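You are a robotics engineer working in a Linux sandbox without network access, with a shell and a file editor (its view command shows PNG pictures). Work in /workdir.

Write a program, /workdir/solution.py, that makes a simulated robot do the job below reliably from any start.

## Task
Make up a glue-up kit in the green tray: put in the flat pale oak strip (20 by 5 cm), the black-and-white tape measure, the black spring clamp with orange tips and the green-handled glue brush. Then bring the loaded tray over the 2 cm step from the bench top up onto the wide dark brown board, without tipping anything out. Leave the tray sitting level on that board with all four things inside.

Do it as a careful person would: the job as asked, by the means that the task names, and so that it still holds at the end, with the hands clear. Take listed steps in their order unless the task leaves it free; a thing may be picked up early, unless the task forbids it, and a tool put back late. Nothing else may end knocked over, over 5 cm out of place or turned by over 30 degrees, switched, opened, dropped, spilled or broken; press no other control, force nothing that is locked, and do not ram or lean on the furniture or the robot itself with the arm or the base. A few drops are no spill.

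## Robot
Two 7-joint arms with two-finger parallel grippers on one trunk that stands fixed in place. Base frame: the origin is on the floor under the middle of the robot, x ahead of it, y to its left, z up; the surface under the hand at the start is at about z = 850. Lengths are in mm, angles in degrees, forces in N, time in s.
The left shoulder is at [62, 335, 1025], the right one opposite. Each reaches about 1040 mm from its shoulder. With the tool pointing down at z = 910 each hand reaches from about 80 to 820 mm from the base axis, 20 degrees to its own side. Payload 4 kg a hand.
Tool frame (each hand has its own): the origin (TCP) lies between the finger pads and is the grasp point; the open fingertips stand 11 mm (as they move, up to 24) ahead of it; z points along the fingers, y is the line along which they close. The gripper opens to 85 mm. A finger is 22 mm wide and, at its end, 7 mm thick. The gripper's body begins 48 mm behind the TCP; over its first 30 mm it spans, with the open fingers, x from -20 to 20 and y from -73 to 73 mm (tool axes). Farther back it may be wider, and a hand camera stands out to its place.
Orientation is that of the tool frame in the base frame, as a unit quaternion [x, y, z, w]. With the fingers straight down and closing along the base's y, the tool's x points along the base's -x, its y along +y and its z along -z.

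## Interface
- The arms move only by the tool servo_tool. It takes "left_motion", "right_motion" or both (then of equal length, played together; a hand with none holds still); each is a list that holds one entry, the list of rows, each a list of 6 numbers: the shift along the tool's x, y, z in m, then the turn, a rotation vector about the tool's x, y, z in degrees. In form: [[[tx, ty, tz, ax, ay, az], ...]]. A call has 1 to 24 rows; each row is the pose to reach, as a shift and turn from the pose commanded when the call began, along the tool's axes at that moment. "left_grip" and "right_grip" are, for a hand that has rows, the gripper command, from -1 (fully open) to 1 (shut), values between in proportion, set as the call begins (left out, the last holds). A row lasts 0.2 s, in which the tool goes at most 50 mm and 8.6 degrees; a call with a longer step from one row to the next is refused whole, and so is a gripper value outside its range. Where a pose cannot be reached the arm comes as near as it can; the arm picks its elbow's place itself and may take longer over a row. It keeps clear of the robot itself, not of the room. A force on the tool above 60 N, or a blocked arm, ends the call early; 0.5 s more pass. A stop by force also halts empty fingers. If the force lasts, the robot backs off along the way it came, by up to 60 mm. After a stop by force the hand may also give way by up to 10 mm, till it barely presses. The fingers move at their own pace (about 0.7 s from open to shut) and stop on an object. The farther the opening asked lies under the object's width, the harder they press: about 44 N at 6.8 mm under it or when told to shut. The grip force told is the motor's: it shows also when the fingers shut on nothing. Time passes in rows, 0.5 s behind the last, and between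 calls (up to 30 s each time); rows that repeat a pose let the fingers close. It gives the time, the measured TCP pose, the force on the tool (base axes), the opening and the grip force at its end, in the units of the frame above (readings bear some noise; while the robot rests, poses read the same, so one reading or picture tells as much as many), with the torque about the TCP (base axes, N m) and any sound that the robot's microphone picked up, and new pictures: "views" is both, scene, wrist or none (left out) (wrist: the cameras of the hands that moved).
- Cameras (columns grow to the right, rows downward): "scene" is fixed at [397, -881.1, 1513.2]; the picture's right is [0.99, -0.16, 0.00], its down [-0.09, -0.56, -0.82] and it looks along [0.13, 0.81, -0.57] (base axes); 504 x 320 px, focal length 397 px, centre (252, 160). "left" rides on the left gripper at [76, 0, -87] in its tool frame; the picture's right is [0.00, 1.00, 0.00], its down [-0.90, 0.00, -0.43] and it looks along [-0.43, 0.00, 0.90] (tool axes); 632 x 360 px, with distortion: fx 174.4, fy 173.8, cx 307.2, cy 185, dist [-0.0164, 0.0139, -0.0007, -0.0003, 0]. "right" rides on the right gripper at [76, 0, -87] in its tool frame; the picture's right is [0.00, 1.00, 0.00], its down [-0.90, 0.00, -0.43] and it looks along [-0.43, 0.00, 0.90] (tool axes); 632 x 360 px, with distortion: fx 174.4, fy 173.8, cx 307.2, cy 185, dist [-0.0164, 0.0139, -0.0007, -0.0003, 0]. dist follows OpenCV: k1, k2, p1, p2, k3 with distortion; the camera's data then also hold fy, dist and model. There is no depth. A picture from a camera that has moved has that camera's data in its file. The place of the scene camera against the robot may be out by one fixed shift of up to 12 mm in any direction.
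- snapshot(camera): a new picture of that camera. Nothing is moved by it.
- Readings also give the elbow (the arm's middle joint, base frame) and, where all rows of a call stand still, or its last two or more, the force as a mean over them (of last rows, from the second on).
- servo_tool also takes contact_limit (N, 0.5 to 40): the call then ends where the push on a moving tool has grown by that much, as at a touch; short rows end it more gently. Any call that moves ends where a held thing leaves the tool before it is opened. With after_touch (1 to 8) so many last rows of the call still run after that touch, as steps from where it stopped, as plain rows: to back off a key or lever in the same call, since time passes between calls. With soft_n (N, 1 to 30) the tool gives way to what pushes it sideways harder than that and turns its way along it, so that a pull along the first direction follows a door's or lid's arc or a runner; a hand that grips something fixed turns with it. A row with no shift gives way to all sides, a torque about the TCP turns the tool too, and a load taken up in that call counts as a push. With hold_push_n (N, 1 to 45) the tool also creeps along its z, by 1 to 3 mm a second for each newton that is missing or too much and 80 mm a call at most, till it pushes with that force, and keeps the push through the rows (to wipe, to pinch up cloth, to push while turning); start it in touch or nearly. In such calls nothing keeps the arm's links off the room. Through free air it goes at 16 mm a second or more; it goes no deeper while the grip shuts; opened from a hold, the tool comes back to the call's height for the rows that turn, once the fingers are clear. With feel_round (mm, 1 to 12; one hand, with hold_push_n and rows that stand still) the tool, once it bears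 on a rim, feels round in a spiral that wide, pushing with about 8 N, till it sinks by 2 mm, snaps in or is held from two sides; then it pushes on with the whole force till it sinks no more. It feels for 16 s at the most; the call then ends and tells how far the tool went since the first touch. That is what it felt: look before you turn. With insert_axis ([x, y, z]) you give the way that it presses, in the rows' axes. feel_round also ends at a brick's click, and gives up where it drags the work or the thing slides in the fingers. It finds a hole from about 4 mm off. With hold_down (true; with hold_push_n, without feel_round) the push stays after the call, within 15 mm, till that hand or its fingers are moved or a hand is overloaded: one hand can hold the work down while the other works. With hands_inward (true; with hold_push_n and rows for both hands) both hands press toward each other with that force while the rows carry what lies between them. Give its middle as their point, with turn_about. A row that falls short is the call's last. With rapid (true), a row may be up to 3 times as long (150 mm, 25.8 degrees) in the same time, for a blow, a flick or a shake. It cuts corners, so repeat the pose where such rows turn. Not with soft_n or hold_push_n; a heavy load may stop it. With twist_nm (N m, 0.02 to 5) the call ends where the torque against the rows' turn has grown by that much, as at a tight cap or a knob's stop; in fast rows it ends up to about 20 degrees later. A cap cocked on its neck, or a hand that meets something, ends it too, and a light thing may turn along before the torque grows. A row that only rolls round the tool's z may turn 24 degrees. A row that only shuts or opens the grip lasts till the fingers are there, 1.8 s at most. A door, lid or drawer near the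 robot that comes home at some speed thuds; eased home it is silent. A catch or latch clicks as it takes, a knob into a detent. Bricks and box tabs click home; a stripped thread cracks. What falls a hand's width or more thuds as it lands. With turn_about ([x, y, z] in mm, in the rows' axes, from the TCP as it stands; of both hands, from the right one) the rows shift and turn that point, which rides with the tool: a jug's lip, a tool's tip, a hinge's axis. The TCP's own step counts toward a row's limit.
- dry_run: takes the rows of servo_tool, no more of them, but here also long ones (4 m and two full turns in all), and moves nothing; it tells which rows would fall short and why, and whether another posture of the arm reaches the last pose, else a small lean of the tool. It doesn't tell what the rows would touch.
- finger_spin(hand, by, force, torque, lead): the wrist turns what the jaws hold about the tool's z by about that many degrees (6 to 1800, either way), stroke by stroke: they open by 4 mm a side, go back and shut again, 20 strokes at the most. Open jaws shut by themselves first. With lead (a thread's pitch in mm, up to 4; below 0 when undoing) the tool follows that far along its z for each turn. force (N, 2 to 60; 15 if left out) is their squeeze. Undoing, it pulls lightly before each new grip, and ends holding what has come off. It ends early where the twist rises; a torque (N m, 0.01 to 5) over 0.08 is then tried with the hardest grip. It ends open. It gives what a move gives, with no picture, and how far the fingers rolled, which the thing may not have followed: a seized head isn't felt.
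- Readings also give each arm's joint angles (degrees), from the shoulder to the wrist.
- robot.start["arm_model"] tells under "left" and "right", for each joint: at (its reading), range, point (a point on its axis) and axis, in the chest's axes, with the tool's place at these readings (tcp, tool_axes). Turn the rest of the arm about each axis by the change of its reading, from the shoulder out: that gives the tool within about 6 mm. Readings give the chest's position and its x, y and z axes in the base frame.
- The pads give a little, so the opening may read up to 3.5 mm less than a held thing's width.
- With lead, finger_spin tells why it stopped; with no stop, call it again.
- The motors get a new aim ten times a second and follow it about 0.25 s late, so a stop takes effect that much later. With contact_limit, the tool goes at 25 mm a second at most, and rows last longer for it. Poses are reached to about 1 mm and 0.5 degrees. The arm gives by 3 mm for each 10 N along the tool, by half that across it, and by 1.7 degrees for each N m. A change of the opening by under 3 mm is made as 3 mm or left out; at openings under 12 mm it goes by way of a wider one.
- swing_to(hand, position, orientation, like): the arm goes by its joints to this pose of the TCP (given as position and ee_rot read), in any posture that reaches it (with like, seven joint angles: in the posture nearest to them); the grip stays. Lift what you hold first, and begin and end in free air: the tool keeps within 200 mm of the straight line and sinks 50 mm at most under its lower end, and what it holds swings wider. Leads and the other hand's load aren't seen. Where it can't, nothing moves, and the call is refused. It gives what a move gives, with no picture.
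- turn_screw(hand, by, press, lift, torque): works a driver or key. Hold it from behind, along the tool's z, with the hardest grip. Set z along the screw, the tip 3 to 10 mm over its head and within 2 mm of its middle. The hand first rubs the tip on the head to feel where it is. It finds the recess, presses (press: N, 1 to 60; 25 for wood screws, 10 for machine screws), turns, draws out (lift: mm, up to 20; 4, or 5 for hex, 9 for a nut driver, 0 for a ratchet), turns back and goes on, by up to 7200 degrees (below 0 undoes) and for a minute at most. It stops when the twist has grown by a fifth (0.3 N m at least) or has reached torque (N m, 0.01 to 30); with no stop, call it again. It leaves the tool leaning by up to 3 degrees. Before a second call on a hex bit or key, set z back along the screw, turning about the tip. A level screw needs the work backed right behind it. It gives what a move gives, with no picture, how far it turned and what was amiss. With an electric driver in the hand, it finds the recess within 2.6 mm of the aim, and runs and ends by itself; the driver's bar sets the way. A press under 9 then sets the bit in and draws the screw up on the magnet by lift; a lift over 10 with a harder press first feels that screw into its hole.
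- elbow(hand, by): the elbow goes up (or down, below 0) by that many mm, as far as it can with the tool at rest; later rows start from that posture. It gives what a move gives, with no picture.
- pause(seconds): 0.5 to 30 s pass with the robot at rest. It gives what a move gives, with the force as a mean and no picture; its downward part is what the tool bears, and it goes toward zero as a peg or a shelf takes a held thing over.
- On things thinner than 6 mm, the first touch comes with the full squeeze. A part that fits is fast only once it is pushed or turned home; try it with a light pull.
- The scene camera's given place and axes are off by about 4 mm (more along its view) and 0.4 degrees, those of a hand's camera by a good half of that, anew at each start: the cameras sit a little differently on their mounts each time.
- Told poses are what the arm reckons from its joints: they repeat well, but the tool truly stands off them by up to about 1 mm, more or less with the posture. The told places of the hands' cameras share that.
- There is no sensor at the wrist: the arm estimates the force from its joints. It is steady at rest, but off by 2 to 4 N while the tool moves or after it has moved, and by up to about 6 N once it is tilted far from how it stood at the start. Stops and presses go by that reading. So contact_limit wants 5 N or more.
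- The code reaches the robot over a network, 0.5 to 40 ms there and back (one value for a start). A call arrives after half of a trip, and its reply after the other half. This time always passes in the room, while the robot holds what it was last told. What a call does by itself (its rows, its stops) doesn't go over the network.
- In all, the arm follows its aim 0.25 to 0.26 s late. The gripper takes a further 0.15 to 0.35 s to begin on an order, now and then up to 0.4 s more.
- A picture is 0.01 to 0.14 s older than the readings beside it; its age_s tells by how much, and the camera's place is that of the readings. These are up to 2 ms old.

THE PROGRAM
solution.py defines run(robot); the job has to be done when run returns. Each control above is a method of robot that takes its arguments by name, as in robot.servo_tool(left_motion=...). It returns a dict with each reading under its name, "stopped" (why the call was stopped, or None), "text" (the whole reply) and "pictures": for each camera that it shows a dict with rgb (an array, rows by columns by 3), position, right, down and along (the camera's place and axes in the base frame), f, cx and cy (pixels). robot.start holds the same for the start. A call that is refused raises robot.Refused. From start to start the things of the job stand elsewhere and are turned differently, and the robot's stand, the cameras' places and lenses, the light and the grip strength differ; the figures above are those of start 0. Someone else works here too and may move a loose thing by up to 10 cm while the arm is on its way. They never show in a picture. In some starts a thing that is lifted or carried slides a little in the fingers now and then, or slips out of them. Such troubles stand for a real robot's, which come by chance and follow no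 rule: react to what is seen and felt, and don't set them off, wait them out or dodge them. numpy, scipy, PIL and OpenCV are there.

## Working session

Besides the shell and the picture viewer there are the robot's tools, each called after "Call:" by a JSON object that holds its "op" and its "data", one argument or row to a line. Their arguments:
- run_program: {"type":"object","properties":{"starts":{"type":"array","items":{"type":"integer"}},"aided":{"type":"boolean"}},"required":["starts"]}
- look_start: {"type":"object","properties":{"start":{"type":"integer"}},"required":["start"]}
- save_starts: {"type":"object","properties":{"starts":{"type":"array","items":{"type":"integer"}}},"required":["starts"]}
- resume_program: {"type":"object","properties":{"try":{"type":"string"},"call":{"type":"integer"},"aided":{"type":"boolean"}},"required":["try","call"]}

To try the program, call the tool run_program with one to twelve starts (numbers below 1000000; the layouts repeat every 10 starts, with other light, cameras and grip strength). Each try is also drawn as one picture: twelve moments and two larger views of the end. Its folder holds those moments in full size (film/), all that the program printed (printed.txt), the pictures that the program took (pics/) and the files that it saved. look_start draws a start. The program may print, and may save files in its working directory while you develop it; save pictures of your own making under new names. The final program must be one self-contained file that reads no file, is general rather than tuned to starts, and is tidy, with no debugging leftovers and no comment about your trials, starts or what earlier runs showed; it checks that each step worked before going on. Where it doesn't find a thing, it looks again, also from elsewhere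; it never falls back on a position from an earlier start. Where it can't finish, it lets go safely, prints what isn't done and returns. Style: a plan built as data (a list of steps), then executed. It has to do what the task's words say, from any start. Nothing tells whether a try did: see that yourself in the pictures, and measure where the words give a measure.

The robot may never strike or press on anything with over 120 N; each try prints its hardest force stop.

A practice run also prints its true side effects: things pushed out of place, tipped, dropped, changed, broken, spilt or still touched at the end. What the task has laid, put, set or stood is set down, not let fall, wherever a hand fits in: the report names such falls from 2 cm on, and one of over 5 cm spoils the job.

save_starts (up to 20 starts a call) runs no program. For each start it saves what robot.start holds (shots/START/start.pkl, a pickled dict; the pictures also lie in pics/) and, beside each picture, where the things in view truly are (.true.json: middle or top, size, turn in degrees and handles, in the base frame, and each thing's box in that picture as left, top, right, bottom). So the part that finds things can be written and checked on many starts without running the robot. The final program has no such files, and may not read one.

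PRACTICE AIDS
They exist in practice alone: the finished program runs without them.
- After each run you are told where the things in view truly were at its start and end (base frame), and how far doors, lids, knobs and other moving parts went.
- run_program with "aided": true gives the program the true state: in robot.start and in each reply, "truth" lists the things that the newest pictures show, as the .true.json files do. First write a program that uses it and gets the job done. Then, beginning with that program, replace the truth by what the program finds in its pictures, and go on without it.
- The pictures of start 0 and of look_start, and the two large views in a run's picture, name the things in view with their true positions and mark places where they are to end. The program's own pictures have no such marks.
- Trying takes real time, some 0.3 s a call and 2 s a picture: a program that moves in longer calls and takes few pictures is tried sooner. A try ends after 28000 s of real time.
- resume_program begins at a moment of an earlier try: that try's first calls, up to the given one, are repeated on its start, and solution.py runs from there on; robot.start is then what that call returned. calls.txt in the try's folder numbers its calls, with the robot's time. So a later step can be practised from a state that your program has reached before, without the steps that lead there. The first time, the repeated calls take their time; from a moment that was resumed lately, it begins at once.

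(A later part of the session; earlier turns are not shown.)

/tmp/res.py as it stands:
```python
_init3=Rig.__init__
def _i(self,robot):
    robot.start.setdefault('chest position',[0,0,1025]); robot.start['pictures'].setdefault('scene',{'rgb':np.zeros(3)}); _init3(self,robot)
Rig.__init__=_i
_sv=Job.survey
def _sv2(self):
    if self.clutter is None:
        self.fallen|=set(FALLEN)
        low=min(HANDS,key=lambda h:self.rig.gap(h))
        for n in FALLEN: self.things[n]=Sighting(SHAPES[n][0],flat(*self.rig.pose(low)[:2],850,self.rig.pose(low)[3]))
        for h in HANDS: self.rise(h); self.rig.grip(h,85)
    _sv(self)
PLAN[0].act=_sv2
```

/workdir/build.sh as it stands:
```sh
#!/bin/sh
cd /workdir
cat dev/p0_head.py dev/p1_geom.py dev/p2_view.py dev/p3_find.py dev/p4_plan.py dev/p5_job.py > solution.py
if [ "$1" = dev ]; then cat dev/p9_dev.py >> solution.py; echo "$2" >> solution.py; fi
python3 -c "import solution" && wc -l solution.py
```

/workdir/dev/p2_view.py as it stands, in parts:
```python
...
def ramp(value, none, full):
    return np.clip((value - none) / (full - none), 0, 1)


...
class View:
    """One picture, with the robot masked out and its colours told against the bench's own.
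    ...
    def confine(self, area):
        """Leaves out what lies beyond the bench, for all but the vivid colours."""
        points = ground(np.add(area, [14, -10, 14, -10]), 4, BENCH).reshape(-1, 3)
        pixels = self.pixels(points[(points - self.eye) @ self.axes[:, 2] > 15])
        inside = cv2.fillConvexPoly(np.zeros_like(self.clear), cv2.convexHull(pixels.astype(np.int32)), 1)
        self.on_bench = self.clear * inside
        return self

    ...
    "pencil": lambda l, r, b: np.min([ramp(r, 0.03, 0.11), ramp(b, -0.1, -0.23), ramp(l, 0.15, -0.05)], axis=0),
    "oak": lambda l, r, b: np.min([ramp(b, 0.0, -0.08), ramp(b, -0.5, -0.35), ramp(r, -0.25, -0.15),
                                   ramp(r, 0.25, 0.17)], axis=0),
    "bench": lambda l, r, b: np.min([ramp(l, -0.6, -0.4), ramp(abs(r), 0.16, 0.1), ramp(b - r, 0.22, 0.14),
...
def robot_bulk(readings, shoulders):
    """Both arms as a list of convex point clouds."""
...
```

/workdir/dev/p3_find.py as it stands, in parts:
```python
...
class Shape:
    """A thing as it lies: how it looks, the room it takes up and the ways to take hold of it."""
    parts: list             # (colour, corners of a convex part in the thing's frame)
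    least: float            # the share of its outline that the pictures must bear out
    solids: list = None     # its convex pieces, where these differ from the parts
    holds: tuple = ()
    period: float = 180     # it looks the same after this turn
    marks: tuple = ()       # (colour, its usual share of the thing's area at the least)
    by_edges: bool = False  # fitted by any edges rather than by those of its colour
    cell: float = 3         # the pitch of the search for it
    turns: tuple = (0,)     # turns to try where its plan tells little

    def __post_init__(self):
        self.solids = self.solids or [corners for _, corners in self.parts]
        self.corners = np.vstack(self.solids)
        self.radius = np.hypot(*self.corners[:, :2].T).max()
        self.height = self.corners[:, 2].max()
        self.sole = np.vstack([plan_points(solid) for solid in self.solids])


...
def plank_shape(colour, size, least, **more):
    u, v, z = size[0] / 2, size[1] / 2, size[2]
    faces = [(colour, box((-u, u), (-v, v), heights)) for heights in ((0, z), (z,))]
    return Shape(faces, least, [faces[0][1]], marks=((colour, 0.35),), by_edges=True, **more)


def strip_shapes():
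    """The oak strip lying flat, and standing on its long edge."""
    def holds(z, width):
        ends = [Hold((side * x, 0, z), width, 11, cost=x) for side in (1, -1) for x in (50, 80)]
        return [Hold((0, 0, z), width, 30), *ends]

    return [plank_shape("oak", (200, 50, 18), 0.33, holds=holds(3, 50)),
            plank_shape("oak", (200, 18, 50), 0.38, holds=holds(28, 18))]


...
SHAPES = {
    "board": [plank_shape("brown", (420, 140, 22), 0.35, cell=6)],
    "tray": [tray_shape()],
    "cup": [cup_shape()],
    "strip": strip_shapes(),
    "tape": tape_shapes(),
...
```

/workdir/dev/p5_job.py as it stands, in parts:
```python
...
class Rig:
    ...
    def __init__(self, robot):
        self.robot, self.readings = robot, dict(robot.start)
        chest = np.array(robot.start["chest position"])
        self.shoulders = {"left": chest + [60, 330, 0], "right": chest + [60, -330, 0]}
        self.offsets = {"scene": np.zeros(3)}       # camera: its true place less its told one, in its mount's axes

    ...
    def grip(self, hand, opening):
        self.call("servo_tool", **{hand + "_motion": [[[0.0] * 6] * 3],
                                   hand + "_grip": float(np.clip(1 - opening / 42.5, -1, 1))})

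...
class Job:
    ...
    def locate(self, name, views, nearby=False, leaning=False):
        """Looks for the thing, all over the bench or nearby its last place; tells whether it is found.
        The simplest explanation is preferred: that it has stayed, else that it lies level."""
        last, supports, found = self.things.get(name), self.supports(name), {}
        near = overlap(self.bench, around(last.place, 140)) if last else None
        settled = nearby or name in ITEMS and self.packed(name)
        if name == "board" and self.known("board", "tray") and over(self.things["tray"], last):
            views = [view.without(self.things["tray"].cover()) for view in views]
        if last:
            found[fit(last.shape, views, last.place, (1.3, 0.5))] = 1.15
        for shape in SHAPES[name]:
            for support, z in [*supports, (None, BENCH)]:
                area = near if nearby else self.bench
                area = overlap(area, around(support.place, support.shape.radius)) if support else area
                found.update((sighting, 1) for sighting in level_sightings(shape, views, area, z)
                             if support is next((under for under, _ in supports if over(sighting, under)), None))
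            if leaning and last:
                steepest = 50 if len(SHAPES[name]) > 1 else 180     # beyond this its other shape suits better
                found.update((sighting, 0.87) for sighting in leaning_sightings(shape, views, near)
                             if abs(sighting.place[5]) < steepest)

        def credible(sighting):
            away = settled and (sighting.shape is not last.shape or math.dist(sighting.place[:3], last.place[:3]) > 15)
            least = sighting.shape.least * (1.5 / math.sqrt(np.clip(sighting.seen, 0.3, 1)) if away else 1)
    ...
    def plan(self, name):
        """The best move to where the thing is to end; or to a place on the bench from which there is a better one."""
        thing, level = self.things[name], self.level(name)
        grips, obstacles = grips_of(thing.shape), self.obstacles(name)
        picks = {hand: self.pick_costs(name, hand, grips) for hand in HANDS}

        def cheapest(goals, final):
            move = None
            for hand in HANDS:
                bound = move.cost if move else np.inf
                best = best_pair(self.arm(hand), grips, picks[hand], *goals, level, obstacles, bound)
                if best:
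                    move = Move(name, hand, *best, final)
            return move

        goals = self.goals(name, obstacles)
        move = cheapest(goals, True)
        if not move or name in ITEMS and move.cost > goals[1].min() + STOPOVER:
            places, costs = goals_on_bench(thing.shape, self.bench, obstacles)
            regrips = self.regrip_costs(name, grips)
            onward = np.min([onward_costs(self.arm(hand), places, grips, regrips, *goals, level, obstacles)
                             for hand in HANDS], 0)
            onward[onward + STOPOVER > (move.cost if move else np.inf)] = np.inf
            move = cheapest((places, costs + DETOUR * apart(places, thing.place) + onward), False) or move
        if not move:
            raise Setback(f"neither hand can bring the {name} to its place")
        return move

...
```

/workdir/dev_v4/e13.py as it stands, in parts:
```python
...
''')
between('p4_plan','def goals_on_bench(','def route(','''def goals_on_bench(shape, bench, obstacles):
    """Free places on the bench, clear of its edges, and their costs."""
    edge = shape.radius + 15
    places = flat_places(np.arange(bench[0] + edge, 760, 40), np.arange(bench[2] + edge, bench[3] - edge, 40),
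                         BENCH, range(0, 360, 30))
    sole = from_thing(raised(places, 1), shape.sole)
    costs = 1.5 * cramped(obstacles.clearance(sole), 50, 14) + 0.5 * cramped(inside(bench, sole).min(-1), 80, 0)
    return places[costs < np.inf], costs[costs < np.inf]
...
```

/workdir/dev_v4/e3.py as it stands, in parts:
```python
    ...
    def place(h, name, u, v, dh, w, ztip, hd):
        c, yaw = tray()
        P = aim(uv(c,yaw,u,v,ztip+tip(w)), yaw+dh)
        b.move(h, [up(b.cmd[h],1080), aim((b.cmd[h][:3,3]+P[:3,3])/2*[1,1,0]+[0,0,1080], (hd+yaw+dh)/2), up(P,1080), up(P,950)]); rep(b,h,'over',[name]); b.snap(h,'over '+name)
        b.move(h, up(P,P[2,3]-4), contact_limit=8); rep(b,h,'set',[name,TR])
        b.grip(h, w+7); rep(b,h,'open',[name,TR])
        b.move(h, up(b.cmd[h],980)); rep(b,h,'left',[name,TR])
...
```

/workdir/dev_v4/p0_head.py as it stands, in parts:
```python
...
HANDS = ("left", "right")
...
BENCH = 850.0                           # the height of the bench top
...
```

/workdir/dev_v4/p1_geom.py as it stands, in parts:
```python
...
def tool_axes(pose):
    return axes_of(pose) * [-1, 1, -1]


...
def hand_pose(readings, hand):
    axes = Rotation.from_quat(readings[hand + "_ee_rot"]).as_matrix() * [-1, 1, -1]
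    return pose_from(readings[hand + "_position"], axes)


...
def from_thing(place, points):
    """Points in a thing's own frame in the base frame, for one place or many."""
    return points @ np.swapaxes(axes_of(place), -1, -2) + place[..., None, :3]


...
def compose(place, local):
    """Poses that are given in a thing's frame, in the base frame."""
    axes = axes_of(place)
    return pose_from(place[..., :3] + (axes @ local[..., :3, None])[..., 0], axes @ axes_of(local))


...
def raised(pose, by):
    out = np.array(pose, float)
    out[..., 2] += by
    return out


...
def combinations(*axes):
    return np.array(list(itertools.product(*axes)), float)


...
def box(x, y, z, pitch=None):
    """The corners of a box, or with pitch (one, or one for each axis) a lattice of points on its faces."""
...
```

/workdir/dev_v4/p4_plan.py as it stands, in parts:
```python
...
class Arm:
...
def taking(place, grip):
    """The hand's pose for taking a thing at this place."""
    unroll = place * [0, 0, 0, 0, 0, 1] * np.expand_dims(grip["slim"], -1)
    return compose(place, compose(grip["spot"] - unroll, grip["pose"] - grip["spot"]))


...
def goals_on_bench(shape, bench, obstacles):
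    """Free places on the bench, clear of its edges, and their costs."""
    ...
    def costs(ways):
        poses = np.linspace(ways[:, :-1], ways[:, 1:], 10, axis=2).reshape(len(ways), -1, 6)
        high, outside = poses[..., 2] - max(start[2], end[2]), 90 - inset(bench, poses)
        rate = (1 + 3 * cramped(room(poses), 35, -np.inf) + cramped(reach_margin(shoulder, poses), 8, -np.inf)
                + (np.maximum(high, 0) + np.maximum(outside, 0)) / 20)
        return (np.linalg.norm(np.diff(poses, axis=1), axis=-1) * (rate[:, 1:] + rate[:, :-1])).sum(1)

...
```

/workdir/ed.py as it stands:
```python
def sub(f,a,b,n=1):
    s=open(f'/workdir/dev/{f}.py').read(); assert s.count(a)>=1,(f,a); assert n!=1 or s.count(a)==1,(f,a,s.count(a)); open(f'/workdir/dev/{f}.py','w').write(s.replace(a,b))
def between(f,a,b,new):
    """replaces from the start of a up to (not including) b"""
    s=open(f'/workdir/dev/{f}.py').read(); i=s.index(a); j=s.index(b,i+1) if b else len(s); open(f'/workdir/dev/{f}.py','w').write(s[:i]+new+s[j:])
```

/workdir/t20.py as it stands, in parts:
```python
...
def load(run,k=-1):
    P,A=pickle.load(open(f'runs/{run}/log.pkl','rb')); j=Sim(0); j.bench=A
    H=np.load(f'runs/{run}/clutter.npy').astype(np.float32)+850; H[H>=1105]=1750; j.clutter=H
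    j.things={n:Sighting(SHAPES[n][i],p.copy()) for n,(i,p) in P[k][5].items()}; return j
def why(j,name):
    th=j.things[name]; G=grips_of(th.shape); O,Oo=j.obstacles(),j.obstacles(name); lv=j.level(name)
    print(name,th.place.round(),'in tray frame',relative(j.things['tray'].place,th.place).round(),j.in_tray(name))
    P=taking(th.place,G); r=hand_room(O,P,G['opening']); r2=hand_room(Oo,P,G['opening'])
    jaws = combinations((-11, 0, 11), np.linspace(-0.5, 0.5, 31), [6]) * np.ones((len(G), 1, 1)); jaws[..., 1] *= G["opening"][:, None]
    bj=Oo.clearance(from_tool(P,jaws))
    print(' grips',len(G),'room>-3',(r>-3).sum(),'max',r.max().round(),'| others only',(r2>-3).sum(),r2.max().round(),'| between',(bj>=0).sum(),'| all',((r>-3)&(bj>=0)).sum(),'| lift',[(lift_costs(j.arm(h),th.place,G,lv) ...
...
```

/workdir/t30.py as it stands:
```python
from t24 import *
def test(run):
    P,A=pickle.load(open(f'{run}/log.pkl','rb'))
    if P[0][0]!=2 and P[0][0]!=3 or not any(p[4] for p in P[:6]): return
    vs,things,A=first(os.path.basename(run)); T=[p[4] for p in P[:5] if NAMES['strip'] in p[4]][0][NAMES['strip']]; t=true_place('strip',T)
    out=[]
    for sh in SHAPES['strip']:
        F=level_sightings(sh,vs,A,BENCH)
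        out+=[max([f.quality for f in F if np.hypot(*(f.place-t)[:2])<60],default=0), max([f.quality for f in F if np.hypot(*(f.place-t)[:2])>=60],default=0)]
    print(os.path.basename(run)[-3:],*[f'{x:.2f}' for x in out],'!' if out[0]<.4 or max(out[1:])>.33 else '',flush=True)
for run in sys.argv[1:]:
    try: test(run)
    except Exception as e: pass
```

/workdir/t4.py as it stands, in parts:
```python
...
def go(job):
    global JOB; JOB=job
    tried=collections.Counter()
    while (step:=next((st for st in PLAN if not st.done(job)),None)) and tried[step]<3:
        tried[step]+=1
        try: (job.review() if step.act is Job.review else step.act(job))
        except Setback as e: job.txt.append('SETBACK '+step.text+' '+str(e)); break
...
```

```bash
cd /workdir; python3 - <<'E'
from ed import *
sub('p3_find','''    return Shape(faces, least, [faces[0][1]], marks=((colour, 0.35),), by_edges=True, **more)''',
'''    cuts = np.linspace(0, z, z // 23 + 2)
    layers = [box((-u, u), (-v, v), heights) for heights in zip(cuts, cuts[1:])]
    return Shape(faces, least, layers, marks=((colour, 0.35),), by_edges=True, **more)''')
sub('p3_find','0.38, holds=holds(28, 18))]','0.38, holds=holds(32, 18), by_mishap=True)]')
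sub('p3_find','''    cell: float = 3 ''','''    by_mishap: bool = False  # it only gets this way by a fall, so it is sought no farther than that could take it
    cell: float = 3 ''')
sub('p2_view','''np.min([ramp(b, 0.0, -0.08), ramp(b, -0.5, -0.35), ramp(r, -0.25, -0.15),
                                   ramp(r, 0.25, 0.17)], axis=0),''','''np.min([ramp(b, 0.0, -0.08), ramp(b - 1.5 * np.maximum(l, 0), -0.5, -0.35),
                                   ramp(r, -0.25, -0.15), ramp(r, 0.25, 0.17)], axis=0),''')
sub('p5_job','''        for shape in SHAPES[name]:
            for support, z in [*supports, (None, BENCH)]:
                area = near if nearby else self.bench
''','''        for shape in SHAPES[name]:
            if shape.by_mishap and not (leaning and last):
                continue
            for support, z in [*supports, (None, BENCH)]:
                area = near if nearby or shape.by_mishap else self.bench
''')
E
cat > t31.py <<'E'
from t20 import *
P,A=pickle.load(open('runs/043_start281/log.pkl','rb'))
k=13
j=load('043_start281',k); j.fallen.add('strip')
vs=[]
for p in P[k-4:k+1]:
    pic=dict(p[2]); ax=tool_axes(hand_pose(p[3],p[1])) if p[1] in HANDS else np.eye(3); pic['position']=pic['position']+ax@p[7][p[1]]; vs.append(View(pic,robot_bulk(p[3],SH)).confine(A))
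t0=time.time(); print(j.things['strip'].place.round(), j.locate('strip',vs,leaning=True),time.time()-t0); s=j.things['strip']; print(SHAPES['strip'].index(s.shape),s.place.round(),s.quality)
why(j,'strip'); go(j); print('\n'.join(j.txt))
E
(timeout 500 python3 t30.py runs/04[013]_* | paste - - - -) & python3 t31.py; wait
```

```text
[656. -20. 850. -49.   0.   0.] True 10.473984718322754
1 [638. -35. 851. -50.  -0.  22.] 0.5585542726266359
strip [638. -35. 851. -50.  -0.  22.] in tray frame [ 170.  -75.    1. -145.   -0.   22.] False
 grips 672 room>-3 347 max 4.0 | others only 369 64.0 | between 521 | all 320 | lift [np.int64(158), np.int64(480)] picks [np.int64(66), np.int64(227)]
strip r c-26 g(-4,0,180,-15) o22 r4 m21/46 ->(-0,44,4,-0) r8/16 [room29 up0 turn145 0.0s]
tape  r c-52 g(4,0,0,-15) o22 r10 m49/26 ->(-76,-20,4,90) r8/20 [room145 up0 turn-31 0.0s]
clamp r c7 g(13,0,0,0) o22 r10 m38/50 ->(24,-28,4,180) r2/6 [room34 up0 turn85 2.3s]
SETBACK put the glue brush in the tray neither hand can bring the brush to its place
247 0.49 0.00 0.00 0.14 	250 0.53 0.00 0.00 0.15 	251 0.49 0.00 0.26 0.29 	252 0.54 0.00 0.00 0.23 
253 0.48 0.00 0.00 0.31 	254 0.49 0.00 0.00 0.26 	255 0.51 0.00 0.00 0.13 	256 0.50 0.00 0.00 0.19 
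257 0.50 0.00 0.00 0.34 !	258 0.54 0.00 0.00 0.31 	259 0.51 0.00 0.00 0.22 	267 0.47 0.00 0.00 0.35 !
254 0.49 0.00 0.00 0.26 	260 0.53 0.00 0.00 0.21 	261 0.52 0.00 0.00 0.22 	262 0.55 0.00 0.00 0.23 
263 0.45 0.20 0.00 0.32 	264 0.48 0.00 0.00 0.45 !	265 0.45 0.00 0.00 0.44 !	266 0.53 0.00 0.00 0.24 
268 0.51 0.00 0.00 0.30 	269 0.53 0.00 0.27 0.20 	274 0.46 0.00 0.00 0.33 !	277 0.44 0.00 0.00 0.12 
280 0.53 0.00 0.00 0.17 	281 0.54 0.00 0.00 0.34 !	282 0.52 0.22 0.00 0.24 	283 0.49 0.00 0.00 0.29 
284 0.53 0.00 0.00 0.22 	285 0.47 0.00 0.00 0.21 	286 0.49 0.00 0.00 0.35 !	287 0.44 0.00 0.00 0.28 
288 0.54 0.00 0.00 0.27 	289 0.53 0.00 0.00 0.22 		
```

```bash
cd /workdir; sed -i 's/by_mishap/on_edge/g' dev/p3_find.py dev/p5_job.py; python3 - <<'E'
from ed import *
sub('p3_find','''    on_edge: bool = False  # it only gets this way by a fall, so it is sought no farther than that could take it
''','''    on_edge: bool = False   # only a fall gets it so; it is sought near its last place and has to be laid flat
''')
between('p4_plan','def goals_on_bench','    sole = from_thing(raised(places, 1), shape.sole)\n    costs = 1.5','''def goals_on_bench(shape, bench, obstacles):
    """Free places on the bench, clear of its edges, and their costs. A thing on edge is laid over there."""
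    edge = shape.radius + 15
    z, rolls = (BENCH + 6, (-40, 40)) if shape.on_edge else (BENCH, (0,))
    places = combinations(np.arange(bench[0] + edge, 760, 40), np.arange(bench[2] + edge, bench[3] - edge, 40), [z],
                          range(0, 360, 30), [0], rolls)
''')
sub('p5_job','''        move = cheapest(goals, True)
''','''        move = None if thing.shape.on_edge else cheapest(goals, True)
''')
s=open('t31.py').read()
s=s.replace("why(j,'strip'); go(j); print('\\n'.join(j.txt))","t0=time.time(); m=j.plan('strip'); print(m.hand,m.cost,m.grip['pose'].round(),m.goal.round(),m.final,taking(s.place,m.grip).round(),compose(m.goal,m.grip['pose']).round(),time.time()-t0)")
open('t31.py','w').write(s)
E
python3 t31.py; grep -n -B3 -A4 INJECT runs/043_start281/dev.txt | cut -c1-120; ./build.sh dev "$(cat /tmp/res.py)
FALLEN=['strip']"
```

```text
[656. -20. 850. -49.   0.   0.] True 12.139300107955933
1 [638. -35. 851. -50.  -0.  22.] 0.5585542726266359
right 6.270974308476649 [  0.   0.  56. 180.   0.   0.] [560.  30. 856.  30.   0.  40.] False [622. -49. 903. 130.   0. -22.] [ 579.   -1.  899. -150.    0.  -40.] 5.803370475769043
34-  #22 t62.5 servo l 618,277,967,-175,-15,-0.0 m39 gap 49.9 F 0.4,-0.9,-2.4 J 7.1,0.1,4.1,51,-14    inhand 0.8,-0.4,-0
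35-CARRY strip left grip -11,0.0,26,180,-15 open 62 goal 565,-215,854,-85 
36-  #23 t69.3 servo l 650,-11,972,131,-15,0.0 m47 gap 49.9 F 2.0,0.4,-1.8 J 21,-16,7.4,67,16    inhand 1.3,-0.2,0.0,-0.
37:INJECT strip 0.63 657,-19,946,-49,-0.2,-0.0
38-  #24 t70.8 servo l 649,-11,972,131,-15,0.1 m47 gap 75.2 F 2.1,0.4,-0.3 J 21,-16,7.3,67,16    inhand 1.1,-34,-96,-1.3
39-  #25 t72.7 servo l 649,-11,972,131,-15,0.1 m47 gap 0.0 F 2.2,0.4,-0.6 J 21,-16,7.3,67,16    inhand 1.1,-34,-96,-1.3 
40-SETBACK in carry injected drop
41-RECOVER
1699 solution.py
```

Call:
{"op": "resume_program", "data": {
  "try": "043_start281",
  "call": 25,
  "aided": true
}}

```text
start 281: the program ran to its end; ended at 410 s after 170 calls; force stops 0; side effects: none; picture: runs/044_start281/film.png
truly, at the start (base frame, mm): oak offcut middle [630.0, 277.0, 859.0], turned 5.0 degrees; green order tray middle [577.0, -211.0, 875.0], turned 95.0 degrees; glue brush middle [428.0, 377.0, 856.0], turned -62.0 degrees; spring clamp middle [309.0, 39.0, 862.0], turned -171.0 degrees; tape measure middle [711.0, -17.0, 883.0], turned 33.0 degrees; short walnut board middle [862.0, -70.0, 861.0], turned -85.0 degrees; pencil middle [460.0, 138.0, 928.0], turned 120.0 degrees; pencil middle [446.0, 115.0, 928.0], turned 180.0 degrees; pencil middle [488.0, 138.0, 928.0], turned 60.0 degrees; pencil middle [460.0, 92.0, 928.0], turned -120.0 degrees; pencil middle [502.0, 115.0, 928.0], turned 0.0 degrees; pencil middle [488.0, 92.0, 928.0], turned -60.0 degrees; pencil cup middle [474.0, 115.0, 893.0], turned 0.0 degrees; g clamp middle [650.0, 176.0, 863.0], turned 25.0 degrees
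truly, at the end (base frame, mm): oak offcut middle [912.0, -76.0, 885.0], turned 80.0 degrees; green order tray middle [861.0, -68.0, 897.0], turned -100.0 degrees; glue brush middle [906.0, -68.0, 900.0], turned 80.0 degrees; spring clamp middle [853.0, -97.0, 888.0], turned -107.0 degrees; tape measure middle [850.0, 11.0, 909.0], turned 170.0 degrees; short walnut board middle [862.0, -70.0, 861.0], turned -85.0 degrees
Done: the tray stands on the board with all four things in it.
```

```bash
cd /workdir; grep -vE "snap" runs/044_start281/dev.txt | cut -c1-175 | sed -n '/locate strip/,$p' | head -48
```

```text
    locate strip ok 1 at 640,-35,852,130,-0.3,-25 q0.56 s4.2 moved 25 err -0.2,12,2.0,-0.3 TILT115 BAD
    locate tape ok 0 at 712,-14,850,218 q0.54 s4.2 err 2.1,2.2,0.0,5.1
    locate clamp ok 0 at 306,62,850,189 q0.35 s2.4 err -0.1,-1.3,1.0,0.5
    locate brush ok 0 at 427,381,850,298 q0.63 s2.9 err -4.1,0.7,0.0,-0.3
APPROACH strip
  #15 t124.0 swing l 566,-38,1100,119,-23,-27 m42 gap 84.7 F 1.8,1.3,0.2 J 45,-2.3,27,54,-1.9     
  #16 t125.9 servo l 566,-38,1100,119,-23,-27 m42 gap 40.5 F 1.7,1.0,0.1 J 44,-2.3,27,54,-1.8     
  #17 t127.3 servo l 565,-39,979,118,-23,-27 m24 gap 40.5 F 1.6,1.8,-0.7 J 49,4.3,33,35,-13     
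    locate strip ok 1 at 640,-36,852,130,-0.3,-25 q0.62 s1.9 moved 0 err 0.2,12,2.0,0.2 TILT115 BAD
GRASP strip left grip 6.9,0.0,59,0.0,-25 open 40 goal 470,-9.6,856,180 RELAY
  #20 t129.1 servo l 577,-40,963,119,-23,-27 m23 gap 40.5 F 1.8,0.3,-0.4 J 48,5.0,33,34,-14     
  #21 t132.4 servo l 617,-45,905,119,-23,-27 m18 gap 40.5 F 1.0,0.4,0.1 J 46,6.4,34,28,-14 limit    
    locate strip ok 1 at 640,-36,852,130,-0.3,-25 q0.68 s1.2 moved 1 err 0.5,11,2.0,0.2 TILT115 BAD
  #24 t135.0 servo l 616,-46,904,119,-23,-27 m18 gap 18.0 F 1.2,0.5,0.1 J 46,6.4,34,27,-14     
  #25 t139.0 servo l 636,-31,1000,130,-25,0.1 m40 gap 18.0 F 0.6,0.0,-1.7 J 16,-22,7.3,52,16    inhand -0.6,0.1,2.6,0.1 tilt 90 
CARRY strip left grip 6.9,0.0,59,0.0,-25 open 40 goal 470,-9.6,856,180 RELAY
  #26 t146.1 servo l 462,-9.1,1000,180,-25,-0.2 m39 gap 18.0 F 1.5,0.4,-1.8 J 57,7.7,21,50,-62    inhand -0.7,0.1,2.4,-0.0 tilt 90 
SET_DOWN strip left grip 6.9,0.0,59,0.0,-25 open 40 goal 470,-9.6,856,180 RELAY
  #27 t146.8 servo l 464,-9.4,998,-180,-25,0.3 m38 gap 18.0 F 1.2,0.7,-1.5 J 56,7.7,21,49,-62    inhand -1.0,0.4,2.2,-0.2 tilt 89 
  #28 t151.3 servo l 464,-21,974,175,-23,-12 m50 gap 18.0 F 0.9,0.3,-1.8 J 61,8.5,24,61,-62 limit   inhand -1.3,5.6,-0.7,0.2 tilt 101 
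  #29 t155.6 servo l 464,-31,950,171,-22,-25 m40 gap 18.0 F 2.4,-0.5,-1.4 J 65,10,27,72,-63 limit   inhand -0.9,11,1.3,0.6 tilt 113 
  #30 t159.9 servo l 464,-42,926,166,-19,-37 m26 gap 18.0 F 2.0,0.2,-1.7 J 68,11,30,82,-60 limit   inhand -1.3,16,4.0,0.1 tilt 124 
  #31 t163.4 servo l 463,-48,899,163,-19,-43 m18 gap 18.0 F 2.0,1.3,0.1 J 70,12,31,84,-61 limit STOP  the force on the tool chang  inhand -0.7,15,8.0,-0.2 tilt 129 
  #32 t164.9 servo l 463,-48,899,163,-19,-43 m18 gap 26.0 F 2.3,1.2,0.2 J 70,12,31,84,-61    inhand -0.8,17,9.3,-0.2 tilt 134 
  #33 t167.0 servo l 463,-47,984,163,-19,-42 m18 gap 26.0 F 1.8,0.3,-1.5 J 69,13,32,92,-55     
  #34 t167.9 servo l 444,-74,1015,163,-19,-43 m6 gap 26.0 F 2.0,0.9,0.0 J 71,13,31,100,-52     
LOOK_AGAIN left strip
    locate strip ok 0 at 471,-42,850,180 q0.51 s1.5 moved 32 err -0.1,1.1,0.0,-0.2 TILT180
APPROACH strip
  #37 t170.9 servo l 426,-56,1100,163,-19,-43 m2 gap 26.0 F 2.8,0.0,-1.7 J 72,14,33,108,-47     
  #38 t176.7 swing l 300,560,1130,-140,-0.0,-0.4 m25 gap 26.0 F 2.6,-0.2,-0.7 J -34,10,-0.2,89,4.4     
  #39 t181.4 swing r 444,-41,1100,180,-15,0.2 m40 gap 85.1 F 0.2,-1.0,-0.2 J 42,-1.5,11,74,-46     
  #40 t182.9 servo r 445,-42,1100,180,-15,0.2 m40 gap 72.4 F 0.6,-0.7,-0.1 J 42,-1.5,11,74,-46     
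  #41 t185.1 servo r 444,-41,963,-180,-15,-0.3 m37 gap 72.4 F -0.2,0.1,0.8 J 42,-1.1,14,50,-51     
    locate strip ok 0 at 470,-42,850,180 q0.62 s1.9 moved 1 err -0.9,1.1,0.0,0.1 TILT180
GRASP strip right grip 3.4,0.0,26,0.0,-15 open 72 goal 563,-213,854,95 
  #44 t186.6 servo r 449,-42,944,180,-15,0.1 m35 gap 72.4 F 1.2,0.7,-0.5 J 42,-0.5,14,47,-52     
  #45 t189.9 servo r 466,-42,877,-180,-15,0.1 m25 gap 72.4 F 0.8,0.2,0.5 J 42,0.8,16,36,-53 limit    
    locate strip ok 0 at 470,-42,850,180 q0.63 s1.2 moved 0 err -0.9,0.6,0.0,-0.1 TILT180
  #48 t192.3 servo r 466,-42,876,-180,-15,0.1 m24 gap 49.9 F 0.5,-0.8,0.4 J 42,0.8,16,36,-53     
  #49 t194.5 servo r 467,-42,967,-180,-15,0.1 m39 gap 49.9 F 1.0,-0.2,-1.5 J 40,-1.1,13,51,-49    inhand -1.0,-0.7,-0.2,-0.2 tilt 180 
CARRY strip right grip 3.4,0.0,26,0.0,-15 open 72 goal 563,-213,854,95 
  #50 t198.3 servo r 563,-210,966,95,-15,0.1 m39 gap 49.9 F 0.0,0.3,-1.0 J 34,22,2.3,74,-101    inhand -0.4,-0.1,-0.9,-0.3 tilt 180 
    locate tray ok 0 at 576,-213,850,96 q0.77 s1.2 moved 1 err 0.0,-1.8,0.0,0.0
SET_DOWN strip right grip 3.4,0.0,26,0.0,-15 open 72 goal 564,-214,854,96 
  #53 t199.4 servo r 564,-211,968,96,-15,0.1 m39 gap 49.9 F -0.2,0.1,-2.3 J 34,22,2.4,74,-100    inhand -0.6,-0.1,-0.6,0.1 tilt 180 
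  #54 t202.5 servo r 564,-210,903,96,-15,-0.3 m49 gap 49.9 F 0.3,0.0,-1.9 J 34,22,1.6,64,-102 limit   inhand -1.2,0.2,-1.1,0.2 tilt 180 
  #55 t204.4 servo r 564,-210,880,96,-15,0.1 m51 gap 49.9 F -0.7,-0.1,0.6 J 34,21,1.2,61,-102 limit STOP  the force on the tool chang  inhand -0.7,-0.5,-0.1,-0.4 tilt 180 
```

```bash
cd /workdir; rm -rf dev_v4; cp -r dev dev_v4; ./build.sh dev "INJECT.update(strip=(1,.45,1),tape=(1,.2,1),clamp=(1,.2,1))"
```

```text
1686 solution.py
```

Call:
{"op": "run_program", "data": {
  "starts": [290,291,292,293,294,295,296,297,298,299],
  "aided": true
}}

```text
start 290: the program ran to its end; ended at 652 s after 311 calls; force stops 0; side effects: none; picture: runs/045_start290/film.png
truly, at the start (base frame, mm): oak offcut middle [599.0, 201.0, 859.0], turned 5.0 degrees; green order tray middle [390.0, -154.0, 875.0], turned -1.0 degrees; glue brush middle [444.0, 323.0, 856.0], turned -166.0 degrees; spring clamp middle [299.0, 115.0, 862.0], turned -103.0 degrees; tape measure middle [735.0, -44.0, 883.0], turned 168.0 degrees; short walnut board middle [850.0, -275.0, 861.0], turned -160.0 degrees; pencil middle [430.0, 62.0, 928.0], turned 120.0 degrees; pencil middle [458.0, 62.0, 928.0], turned 60.0 degrees; pencil middle [416.0, 39.0, 928.0], turned 180.0 degrees; pencil middle [472.0, 39.0, 928.0], turned 0.0 degrees; pencil middle [430.0, 16.0, 928.0], turned -120.0 degrees; pencil middle [458.0, 16.0, 928.0], turned -60.0 degrees; pencil cup middle [444.0, 39.0, 893.0], turned 0.0 degrees; g clamp middle [620.0, 100.0, 863.0], turned 25.0 degrees
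truly, at the end (base frame, mm): oak offcut middle [879.0, -329.0, 885.0], turned 20.0 degrees; green order tray middle [861.0, -281.0, 897.0], turned 21.0 degrees; glue brush middle [876.0, -323.0, 900.0], turned 21.0 degrees; spring clamp middle [889.0, -269.0, 888.0], turned -161.0 degrees; tape measure middle [776.0, -290.0, 892.0], turned 112.0 degrees; short walnut board middle [850.0, -275.0, 861.0], turned -160.0 degrees
Setback while trying to put the oak strip in the tray: stopped in row 5 (left hand): the held thing left the tool; the commanded pose is now the measured one
Setback while trying to put the oak strip in the tray: injected drop
Setback while trying to put the tape measure in the tray: injected drop
Setback while trying to put the spring clamp in the tray: injected drop
Done: the tray stands on the board with all four things in it.

start 291: the program ran to its end; ended at 508 s after 233 calls; force stops 0; side effects: none; picture: runs/045_start291/film.png
truly, at the start (base frame, mm): oak offcut middle [630.0, 277.0, 859.0], turned 5.0 degrees; green order tray middle [577.0, -211.0, 875.0], turned 95.0 degrees; glue brush middle [428.0, 377.0, 856.0], turned -62.0 degrees; spring clamp middle [309.0, 39.0, 862.0], turned -171.0 degrees; tape measure middle [711.0, -17.0, 883.0], turned 33.0 degrees; short walnut board middle [862.0, -70.0, 861.0], turned -85.0 degrees; pencil middle [460.0, 138.0, 928.0], turned 120.0 degrees; pencil middle [446.0, 115.0, 928.0], turned 180.0 degrees; pencil middle [488.0, 138.0, 928.0], turned 60.0 degrees; pencil middle [460.0, 92.0, 928.0], turned -120.0 degrees; pencil middle [502.0, 115.0, 928.0], turned 0.0 degrees; pencil middle [488.0, 92.0, 928.0], turned -60.0 degrees; pencil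 cup middle [474.0, 115.0, 893.0], turned 0.0 degrees; g clamp middle [650.0, 176.0, 863.0], turned 25.0 degrees
truly, at the end (base frame, mm): oak offcut middle [916.0, -73.0, 885.0], turned 79.0 degrees; green order tray middle [864.0, -69.0, 897.0], turned -101.0 degrees; glue brush middle [905.0, -73.0, 900.0], turned 79.0 degrees; spring clamp middle [857.0, -96.0, 888.0], turned -105.0 degrees; tape measure middle [855.0, 10.0, 909.0], turned 169.0 degrees; short walnut board middle [862.0, -70.0, 861.0], turned -85.0 degrees
Setback while trying to put the oak strip in the tray: injected drop
Setback while trying to put the tape measure in the tray: injected drop
Setback while trying to put the spring clamp in the tray: injected drop
Done: the tray stands on the board with all four things in it.

start 292: the program ran to its end; ended at 525 s after 243 calls; force stops 0; side effects: none; picture: runs/045_start292/film.png
truly, at the start (base frame, mm): oak offcut middle [630.0, 96.0, 859.0], turned 5.0 degrees; green order tray middle [616.0, -343.0, 875.0], turned 149.0 degrees; glue brush middle [406.0, 217.0, 856.0], turned 132.0 degrees; spring clamp middle [360.0, -12.0, 862.0], turned -100.0 degrees; tape measure middle [682.0, -138.0, 883.0], turned -158.0 degrees; short walnut board middle [950.0, -155.0, 861.0], turned 89.0 degrees; pencil middle [460.0, -43.0, 928.0], turned 120.0 degrees; pencil middle [460.0, -89.0, 928.0], turned -120.0 degrees; pencil middle [446.0, -66.0, 928.0], turned 180.0 degrees; pencil middle [488.0, -43.0, 928.0], turned 60.0 degrees; pencil middle [488.0, -89.0, 928.0], turned -60.0 degrees; pencil middle [502.0, -66.0, 928.0], turned 0.0 degrees; pencil cup middle [474.0, -66.0, 893.0], turned 0.0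 degrees; g clamp middle [650.0, -5.0, 863.0], turned 25.0 degrees
truly, at the end (base frame, mm): oak offcut middle [991.0, -174.0, 885.0], turned -115.0 degrees; green order tray middle [942.0, -156.0, 897.0], turned -115.0 degrees; glue brush middle [986.0, -166.0, 900.0], turned 66.0 degrees; spring clamp middle [958.0, -119.0, 888.0], turned -115.0 degrees; tape measure middle [907.0, -218.0, 909.0], turned -22.0 degrees; short walnut board middle [950.0, -155.0, 861.0], turned 89.0 degrees
Setback while trying to put the oak strip in the tray: injected drop
Setback while trying to put the tape measure in the tray: injected drop
Setback while trying to put the tape measure in the tray: neither hand can bring the tape to its place
Setback while trying to put the spring clamp in the tray: injected drop
Done: the tray stands on the board with all four things in it.

start 293: the program ran to its end; ended at 508 s after 232 calls; force stops 0; side effects: none; picture: runs/045_start293/film.png
truly, at the start (base frame, mm): oak offcut middle [541.0, 443.0, 859.0], turned 102.0 degrees; green order tray middle [527.0, -178.0, 875.0], turned -73.0 degrees; glue brush middle [417.0, 400.0, 856.0], turned 66.0 degrees; spring clamp middle [337.0, 86.0, 862.0], turned 138.0 degrees; tape measure middle [758.0, 30.0, 883.0], turned 88.0 degrees; short walnut board middle [921.0, -41.0, 861.0], turned -101.0 degrees; pencil middle [446.0, 107.0, 928.0], turned 180.0 degrees; pencil middle [460.0, 130.0, 928.0], turned 120.0 degrees; pencil middle [460.0, 84.0, 928.0], turned -120.0 degrees; pencil middle [488.0, 130.0, 928.0], turned 60.0 degrees; pencil middle [488.0, 84.0, 928.0], turned -60.0 degrees; pencil middle [502.0, 107.0, 928.0], turned 0.0 degrees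; pencil cup middle [474.0, 107.0, 893.0], turned 0.0 degrees
truly, at the end (base frame, mm): oak offcut middle [976.0, -63.0, 885.0], turned -117.0 degrees; green order tray middle [928.0, -44.0, 897.0], turned 63.0 degrees; glue brush middle [972.0, -60.0, 900.0], turned 63.0 degrees; spring clamp middle [934.0, -27.0, 888.0], turned -122.0 degrees; tape measure middle [857.0, -118.0, 909.0], turned 157.0 degrees; short walnut board middle [921.0, -41.0, 861.0], turned -101.0 degrees
Setback while trying to put the oak strip in the tray: injected drop
Setback while trying to put the tape measure in the tray: injected drop
Setback while trying to put the tape measure in the tray: the fingers did not close on the tape as they should
Setback while trying to put the spring clamp in the tray: injected drop
Done: the tray stands on the board with all four things in it.

start 294: the program ran to its end; ended at 505 s after 256 calls; force stops 0; side effects: none; picture: runs/045_start294/film.png
truly, at the start (base frame, mm): oak offcut middle [572.0, 360.0, 859.0], turned -105.0 degrees; green order tray middle [361.0, -323.0, 875.0], turned 103.0 degrees; glue brush middle [345.0, 199.0, 856.0], turned -179.0 degrees; spring clamp middle [318.0, -47.0, 862.0], turned 164.0 degrees; tape measure middle [532.0, -117.0, 883.0], turned 88.0 degrees; short walnut board middle [843.0, -365.0, 861.0], turned -179.0 degrees; pencil middle [463.0, 12.0, 928.0], turned 120.0 degrees; pencil middle [491.0, 12.0, 928.0], turned 60.0 degrees; pencil middle [449.0, -11.0, 928.0], turned 180.0 degrees; pencil middle [505.0, -11.0, 928.0], turned 0.0 degrees; pencil middle [463.0, -34.0, 928.0], turned -120.0 degrees; pencil middle [491.0, -34.0, 928.0], turned -60.0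 degrees; pencil cup middle [477.0, -11.0, 893.0], turned 0.0 degrees; g clamp middle [653.0, 50.0, 863.0], turned 25.0 degrees
truly, at the end (base frame, mm): oak offcut middle [846.0, -416.0, 885.0], turned -179.0 degrees; green order tray middle [852.0, -365.0, 897.0], turned 1.0 degrees; glue brush middle [850.0, -407.0, 900.0], turned -179.0 degrees; spring clamp middle [884.0, -364.0, 888.0], turned -180.0 degrees; tape measure middle [768.0, -337.0, 892.0], turned 91.0 degrees; short walnut board middle [843.0, -365.0, 861.0], turned -179.0 degrees
Setback while trying to put the oak strip in the tray: injected drop
Setback while trying to put the tape measure in the tray: injected drop
Setback while trying to put the spring clamp in the tray: injected drop
Done: the tray stands on the board with all four things in it.

start 295: the program ran to its end; ended at 628 s after 281 calls; force stops 0; side effects: none; picture: runs/045_start295/film.png
truly, at the start (base frame, mm): oak offcut middle [575.0, 372.0, 859.0], turned 90.0 degrees; green order tray middle [381.0, -197.0, 875.0], turned 106.0 degrees; glue brush middle [374.0, 329.0, 856.0], turned -152.0 degrees; spring clamp middle [312.0, 153.0, 862.0], turned 55.0 degrees; tape measure middle [588.0, -70.0, 883.0], turned -127.0 degrees; short walnut board middle [843.0, -208.0, 861.0], turned -105.0 degrees; pencil middle [510.0, 67.0, 928.0], turned -120.0 degrees; pencil middle [538.0, 67.0, 928.0], turned -60.0 degrees; pencil middle [496.0, 90.0, 928.0], turned 180.0 degrees; pencil middle [552.0, 90.0, 928.0], turned 0.0 degrees; pencil middle [510.0, 113.0, 928.0], turned 120.0 degrees; pencil middle [538.0, 113.0, 928.0], turned 60.0 degrees; pencil cup middle [524.0, 90.0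, 893.0], turned 0.0 degrees
truly, at the end (base frame, mm): oak offcut middle [904.0, -220.0, 885.0], turned 74.0 degrees; green order tray middle [854.0, -206.0, 897.0], turned 74.0 degrees; glue brush middle [895.0, -220.0, 900.0], turned 75.0 degrees; spring clamp middle [862.0, -212.0, 888.0], turned -100.0 degrees; tape measure middle [852.0, -117.0, 909.0], turned -10.0 degrees; short walnut board middle [843.0, -208.0, 861.0], turned -105.0 degrees
Setback while trying to put the oak strip in the tray: a finger met something on the way to the strip
Setback while trying to put the oak strip in the tray: injected drop
Setback while trying to put the tape measure in the tray: injected drop
Setback while trying to put the spring clamp in the tray: injected drop
Setback while trying to put the spring clamp in the tray: stopped in row 5 (right hand): the held thing left the tool; the commanded pose is now the measured one
Setback while trying to put the spring clamp in the tray: a finger met something on the way to the clamp
Done: the tray stands on the board with all four things in it.

start 296: the program ran to its end; ended at 576 s after 269 calls; force stops 0; side effects: none; picture: runs/045_start296/film.png
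truly, at the start (base frame, mm): oak offcut middle [680.0, 272.0, 859.0], turned 5.0 degrees; green order tray middle [435.0, -234.0, 875.0], turned -117.0 degrees; glue brush middle [382.0, 269.0, 856.0], turned 43.0 degrees; spring clamp middle [265.0, 106.0, 864.0], turned -63.0 degrees; tape measure middle [582.0, -3.0, 883.0], turned 4.0 degrees; short walnut board middle [908.0, -163.0, 861.0], turned 11.0 degrees; pencil middle [510.0, 134.0, 928.0], turned 120.0 degrees; pencil middle [496.0, 111.0, 928.0], turned 180.0 degrees; pencil middle [538.0, 134.0, 928.0], turned 60.0 degrees; pencil middle [510.0, 88.0, 928.0], turned -120.0 degrees; pencil middle [552.0, 111.0, 928.0], turned 0.0 degrees; pencil middle [538.0, 88.0, 928.0], turned -60.0 degrees; pencil cup middle [524.0, 111.0, 893.0], turned 0.0 degrees; g clamp middle [700.0, 172.0, 863.0], turned 25.0 degrees
truly, at the end (base frame, mm): oak offcut middle [902.0, -217.0, 885.0], turned -169.0 degrees; green order tray middle [889.0, -167.0, 897.0], turned -169.0 degrees; glue brush middle [895.0, -208.0, 900.0], turned -169.0 degrees; spring clamp middle [861.0, -169.0, 888.0], turned -170.0 degrees; tape measure middle [975.0, -135.0, 909.0], turned -78.0 degrees; short walnut board middle [908.0, -163.0, 861.0], turned 11.0 degrees
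Setback while trying to put the oak strip in the tray: injected drop
Setback while trying to put the oak strip in the tray: a finger met something on the way to the strip
Setback while trying to put the tape measure in the tray: injected drop
Setback while trying to put the spring clamp in the tray: injected drop
Done: the tray stands on the board with all four things in it.

start 297: the program ran to its end; ended at 581 s after 241 calls; force stops 0; side effects: none; picture: runs/045_start297/film.png
truly, at the start (base frame, mm): oak offcut middle [630.0, 316.0, 859.0], turned 102.0 degrees; green order tray middle [450.0, -274.0, 875.0], turned 97.0 degrees; glue brush middle [417.0, 321.0, 856.0], turned 148.0 degrees; spring clamp middle [379.0, 107.0, 862.0], turned 33.0 degrees; tape measure middle [654.0, -110.0, 883.0], turned -7.0 degrees; short walnut board middle [888.0, -234.0, 861.0], turned 112.0 degrees; pencil middle [510.0, 73.0, 928.0], turned 120.0 degrees; pencil middle [496.0, 50.0, 928.0], turned 180.0 degrees; pencil middle [538.0, 73.0, 928.0], turned 60.0 degrees; pencil middle [510.0, 27.0, 928.0], turned -120.0 degrees; pencil middle [552.0, 50.0, 928.0], turned 0.0 degrees; pencil middle [538.0, 27.0, 928.0], turned -60.0 degrees; pencil cup middle [524.0, 50.0, 893.0], turned 0.0 degrees; g clamp middle [700.0, 111.0, 863.0], turned 25.0 degrees
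truly, at the end (base frame, mm): oak offcut middle [931.0, -203.0, 885.0], turned -61.0 degrees; green order tray middle [886.0, -228.0, 897.0], turned -61.0 degrees; glue brush middle [925.0, -213.0, 910.0], turned -60.0 degrees; spring clamp middle [892.0, -260.0, 933.0], turned 137.0 degrees; tape measure middle [902.0, -309.0, 909.0], turned -150.0 degrees; short walnut board middle [888.0, -234.0, 861.0], turned 112.0 degrees
Setback while trying to put the oak strip in the tray: injected drop
Setback while trying to put the tape measure in the tray: injected drop
Setback while trying to put the spring clamp in the tray: injected drop
Setback while trying to put the spring clamp in the tray: neither hand can bring the clamp to its place
Done: the tray stands on the board with all four things in it.

start 298: the program ran to its end; ended at 607 s after 289 calls; force stops 0; side effects: none; picture: runs/045_start298/film.png
truly, at the start (base frame, mm): oak offcut middle [630.0, 192.0, 859.0], turned 5.0 degrees; green order tray middle [372.0, -146.0, 875.0], turned 92.0 degrees; glue brush middle [494.0, 267.0, 856.0], turned 5.0 degrees; spring clamp middle [347.0, 159.0, 862.0], turned 129.0 degrees; tape measure middle [605.0, -66.0, 883.0], turned 56.0 degrees; short walnut board middle [870.0, -109.0, 861.0], turned 88.0 degrees; pencil middle [460.0, 53.0, 928.0], turned 120.0 degrees; pencil middle [488.0, 53.0, 928.0], turned 60.0 degrees; pencil middle [446.0, 30.0, 928.0], turned 180.0 degrees; pencil middle [502.0, 30.0, 928.0], turned 0.0 degrees; pencil middle [460.0, 7.0, 928.0], turned -120.0 degrees; pencil middle [488.0, 7.0, 928.0], turned -60.0 degrees; pencil cup middle [474.0, 30.0, 893.0], turned 0.0 degrees; g clamp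 middle [650.0, 91.0, 863.0], turned 25.0 degrees
truly, at the end (base frame, mm): oak offcut middle [917.0, -124.0, 885.0], turned 72.0 degrees; green order tray middle [868.0, -109.0, 897.0], turned 72.0 degrees; glue brush middle [910.0, -121.0, 900.0], turned -109.0 degrees; spring clamp middle [817.0, -120.0, 888.0], turned 75.0 degrees; tape measure middle [864.0, -29.0, 910.0], turned -15.0 degrees; short walnut board middle [870.0, -109.0, 861.0], turned 88.0 degrees
Setback while trying to put the oak strip in the tray: injected drop
Setback while trying to put the tape measure in the tray: injected drop
Setback while trying to put the tape measure in the tray: the tape is not to be seen
Setback while trying to put the spring clamp in the tray: the clamp is not between the fingers as planned
Setback while trying to put the spring clamp in the tray: injected drop
Done: the tray stands on the board with all four things in it.

start 299: the program ran to its end; ended at 1414 s after 390 calls; force stops 0; side effects: none; picture: runs/045_start299/film.png
truly, at the start (base frame, mm): oak offcut middle [630.0, 190.0, 859.0], turned 5.0 degrees; green order tray middle [398.0, -217.0, 875.0], turned 27.0 degrees; glue brush middle [330.0, 322.0, 856.0], turned 179.0 degrees; spring clamp middle [265.0, 159.0, 862.0], turned 52.0 degrees; tape measure middle [624.0, -62.0, 883.0], turned 30.0 degrees; short walnut board middle [812.0, -288.0, 861.0], turned -150.0 degrees; pencil middle [460.0, 6.0, 928.0], turned -120.0 degrees; pencil middle [488.0, 6.0, 928.0], turned -60.0 degrees; pencil middle [446.0, 29.0, 928.0], turned 180.0 degrees; pencil middle [502.0, 29.0, 928.0], turned 0.0 degrees; pencil middle [460.0, 52.0, 928.0], turned 120.0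 degrees; pencil middle [488.0, 52.0, 928.0], turned 60.0 degrees; pencil cup middle [474.0, 29.0, 893.0], turned 0.0 degrees; g clamp middle [650.0, 90.0, 863.0], turned 25.0 degrees
truly, at the end (base frame, mm): oak offcut middle [412.0, -274.0, 863.0], turned 28.0 degrees; green order tray middle [392.0, -226.0, 875.0], turned 28.0 degrees; glue brush middle [330.0, 322.0, 856.0], turned 179.0 degrees; spring clamp middle [375.0, -133.0, 887.0], turned 33.0 degrees; tape measure middle [309.0, -241.0, 870.0], turned -152.0 degrees; short walnut board middle [812.0, -288.0, 861.0], turned -150.0 degrees
Setback while trying to put the oak strip in the tray: injected drop
Setback while trying to put the tape measure in the tray: injected drop
Setback while trying to put the spring clamp in the tray: injected drop
Setback while trying to find the things on the bench: not found: clamp
Setback while trying to find the things on the bench: not found: clamp
Setback while trying to find the things on the bench: not found: clamp
Setback while trying to find the things on the bench: not found: clamp
Setback while trying to find the things on the bench: not found: clamp
Setback while trying to find the things on the bench: not found: clamp
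Setback while trying to find the things on the bench: not found: clamp
Not done: find the things on the bench
Not done: put the spring clamp in the tray
Not done: put the glue brush in the tray
Not done: bring the tray up onto the board
Not done: take the hands clear and look at the result
```

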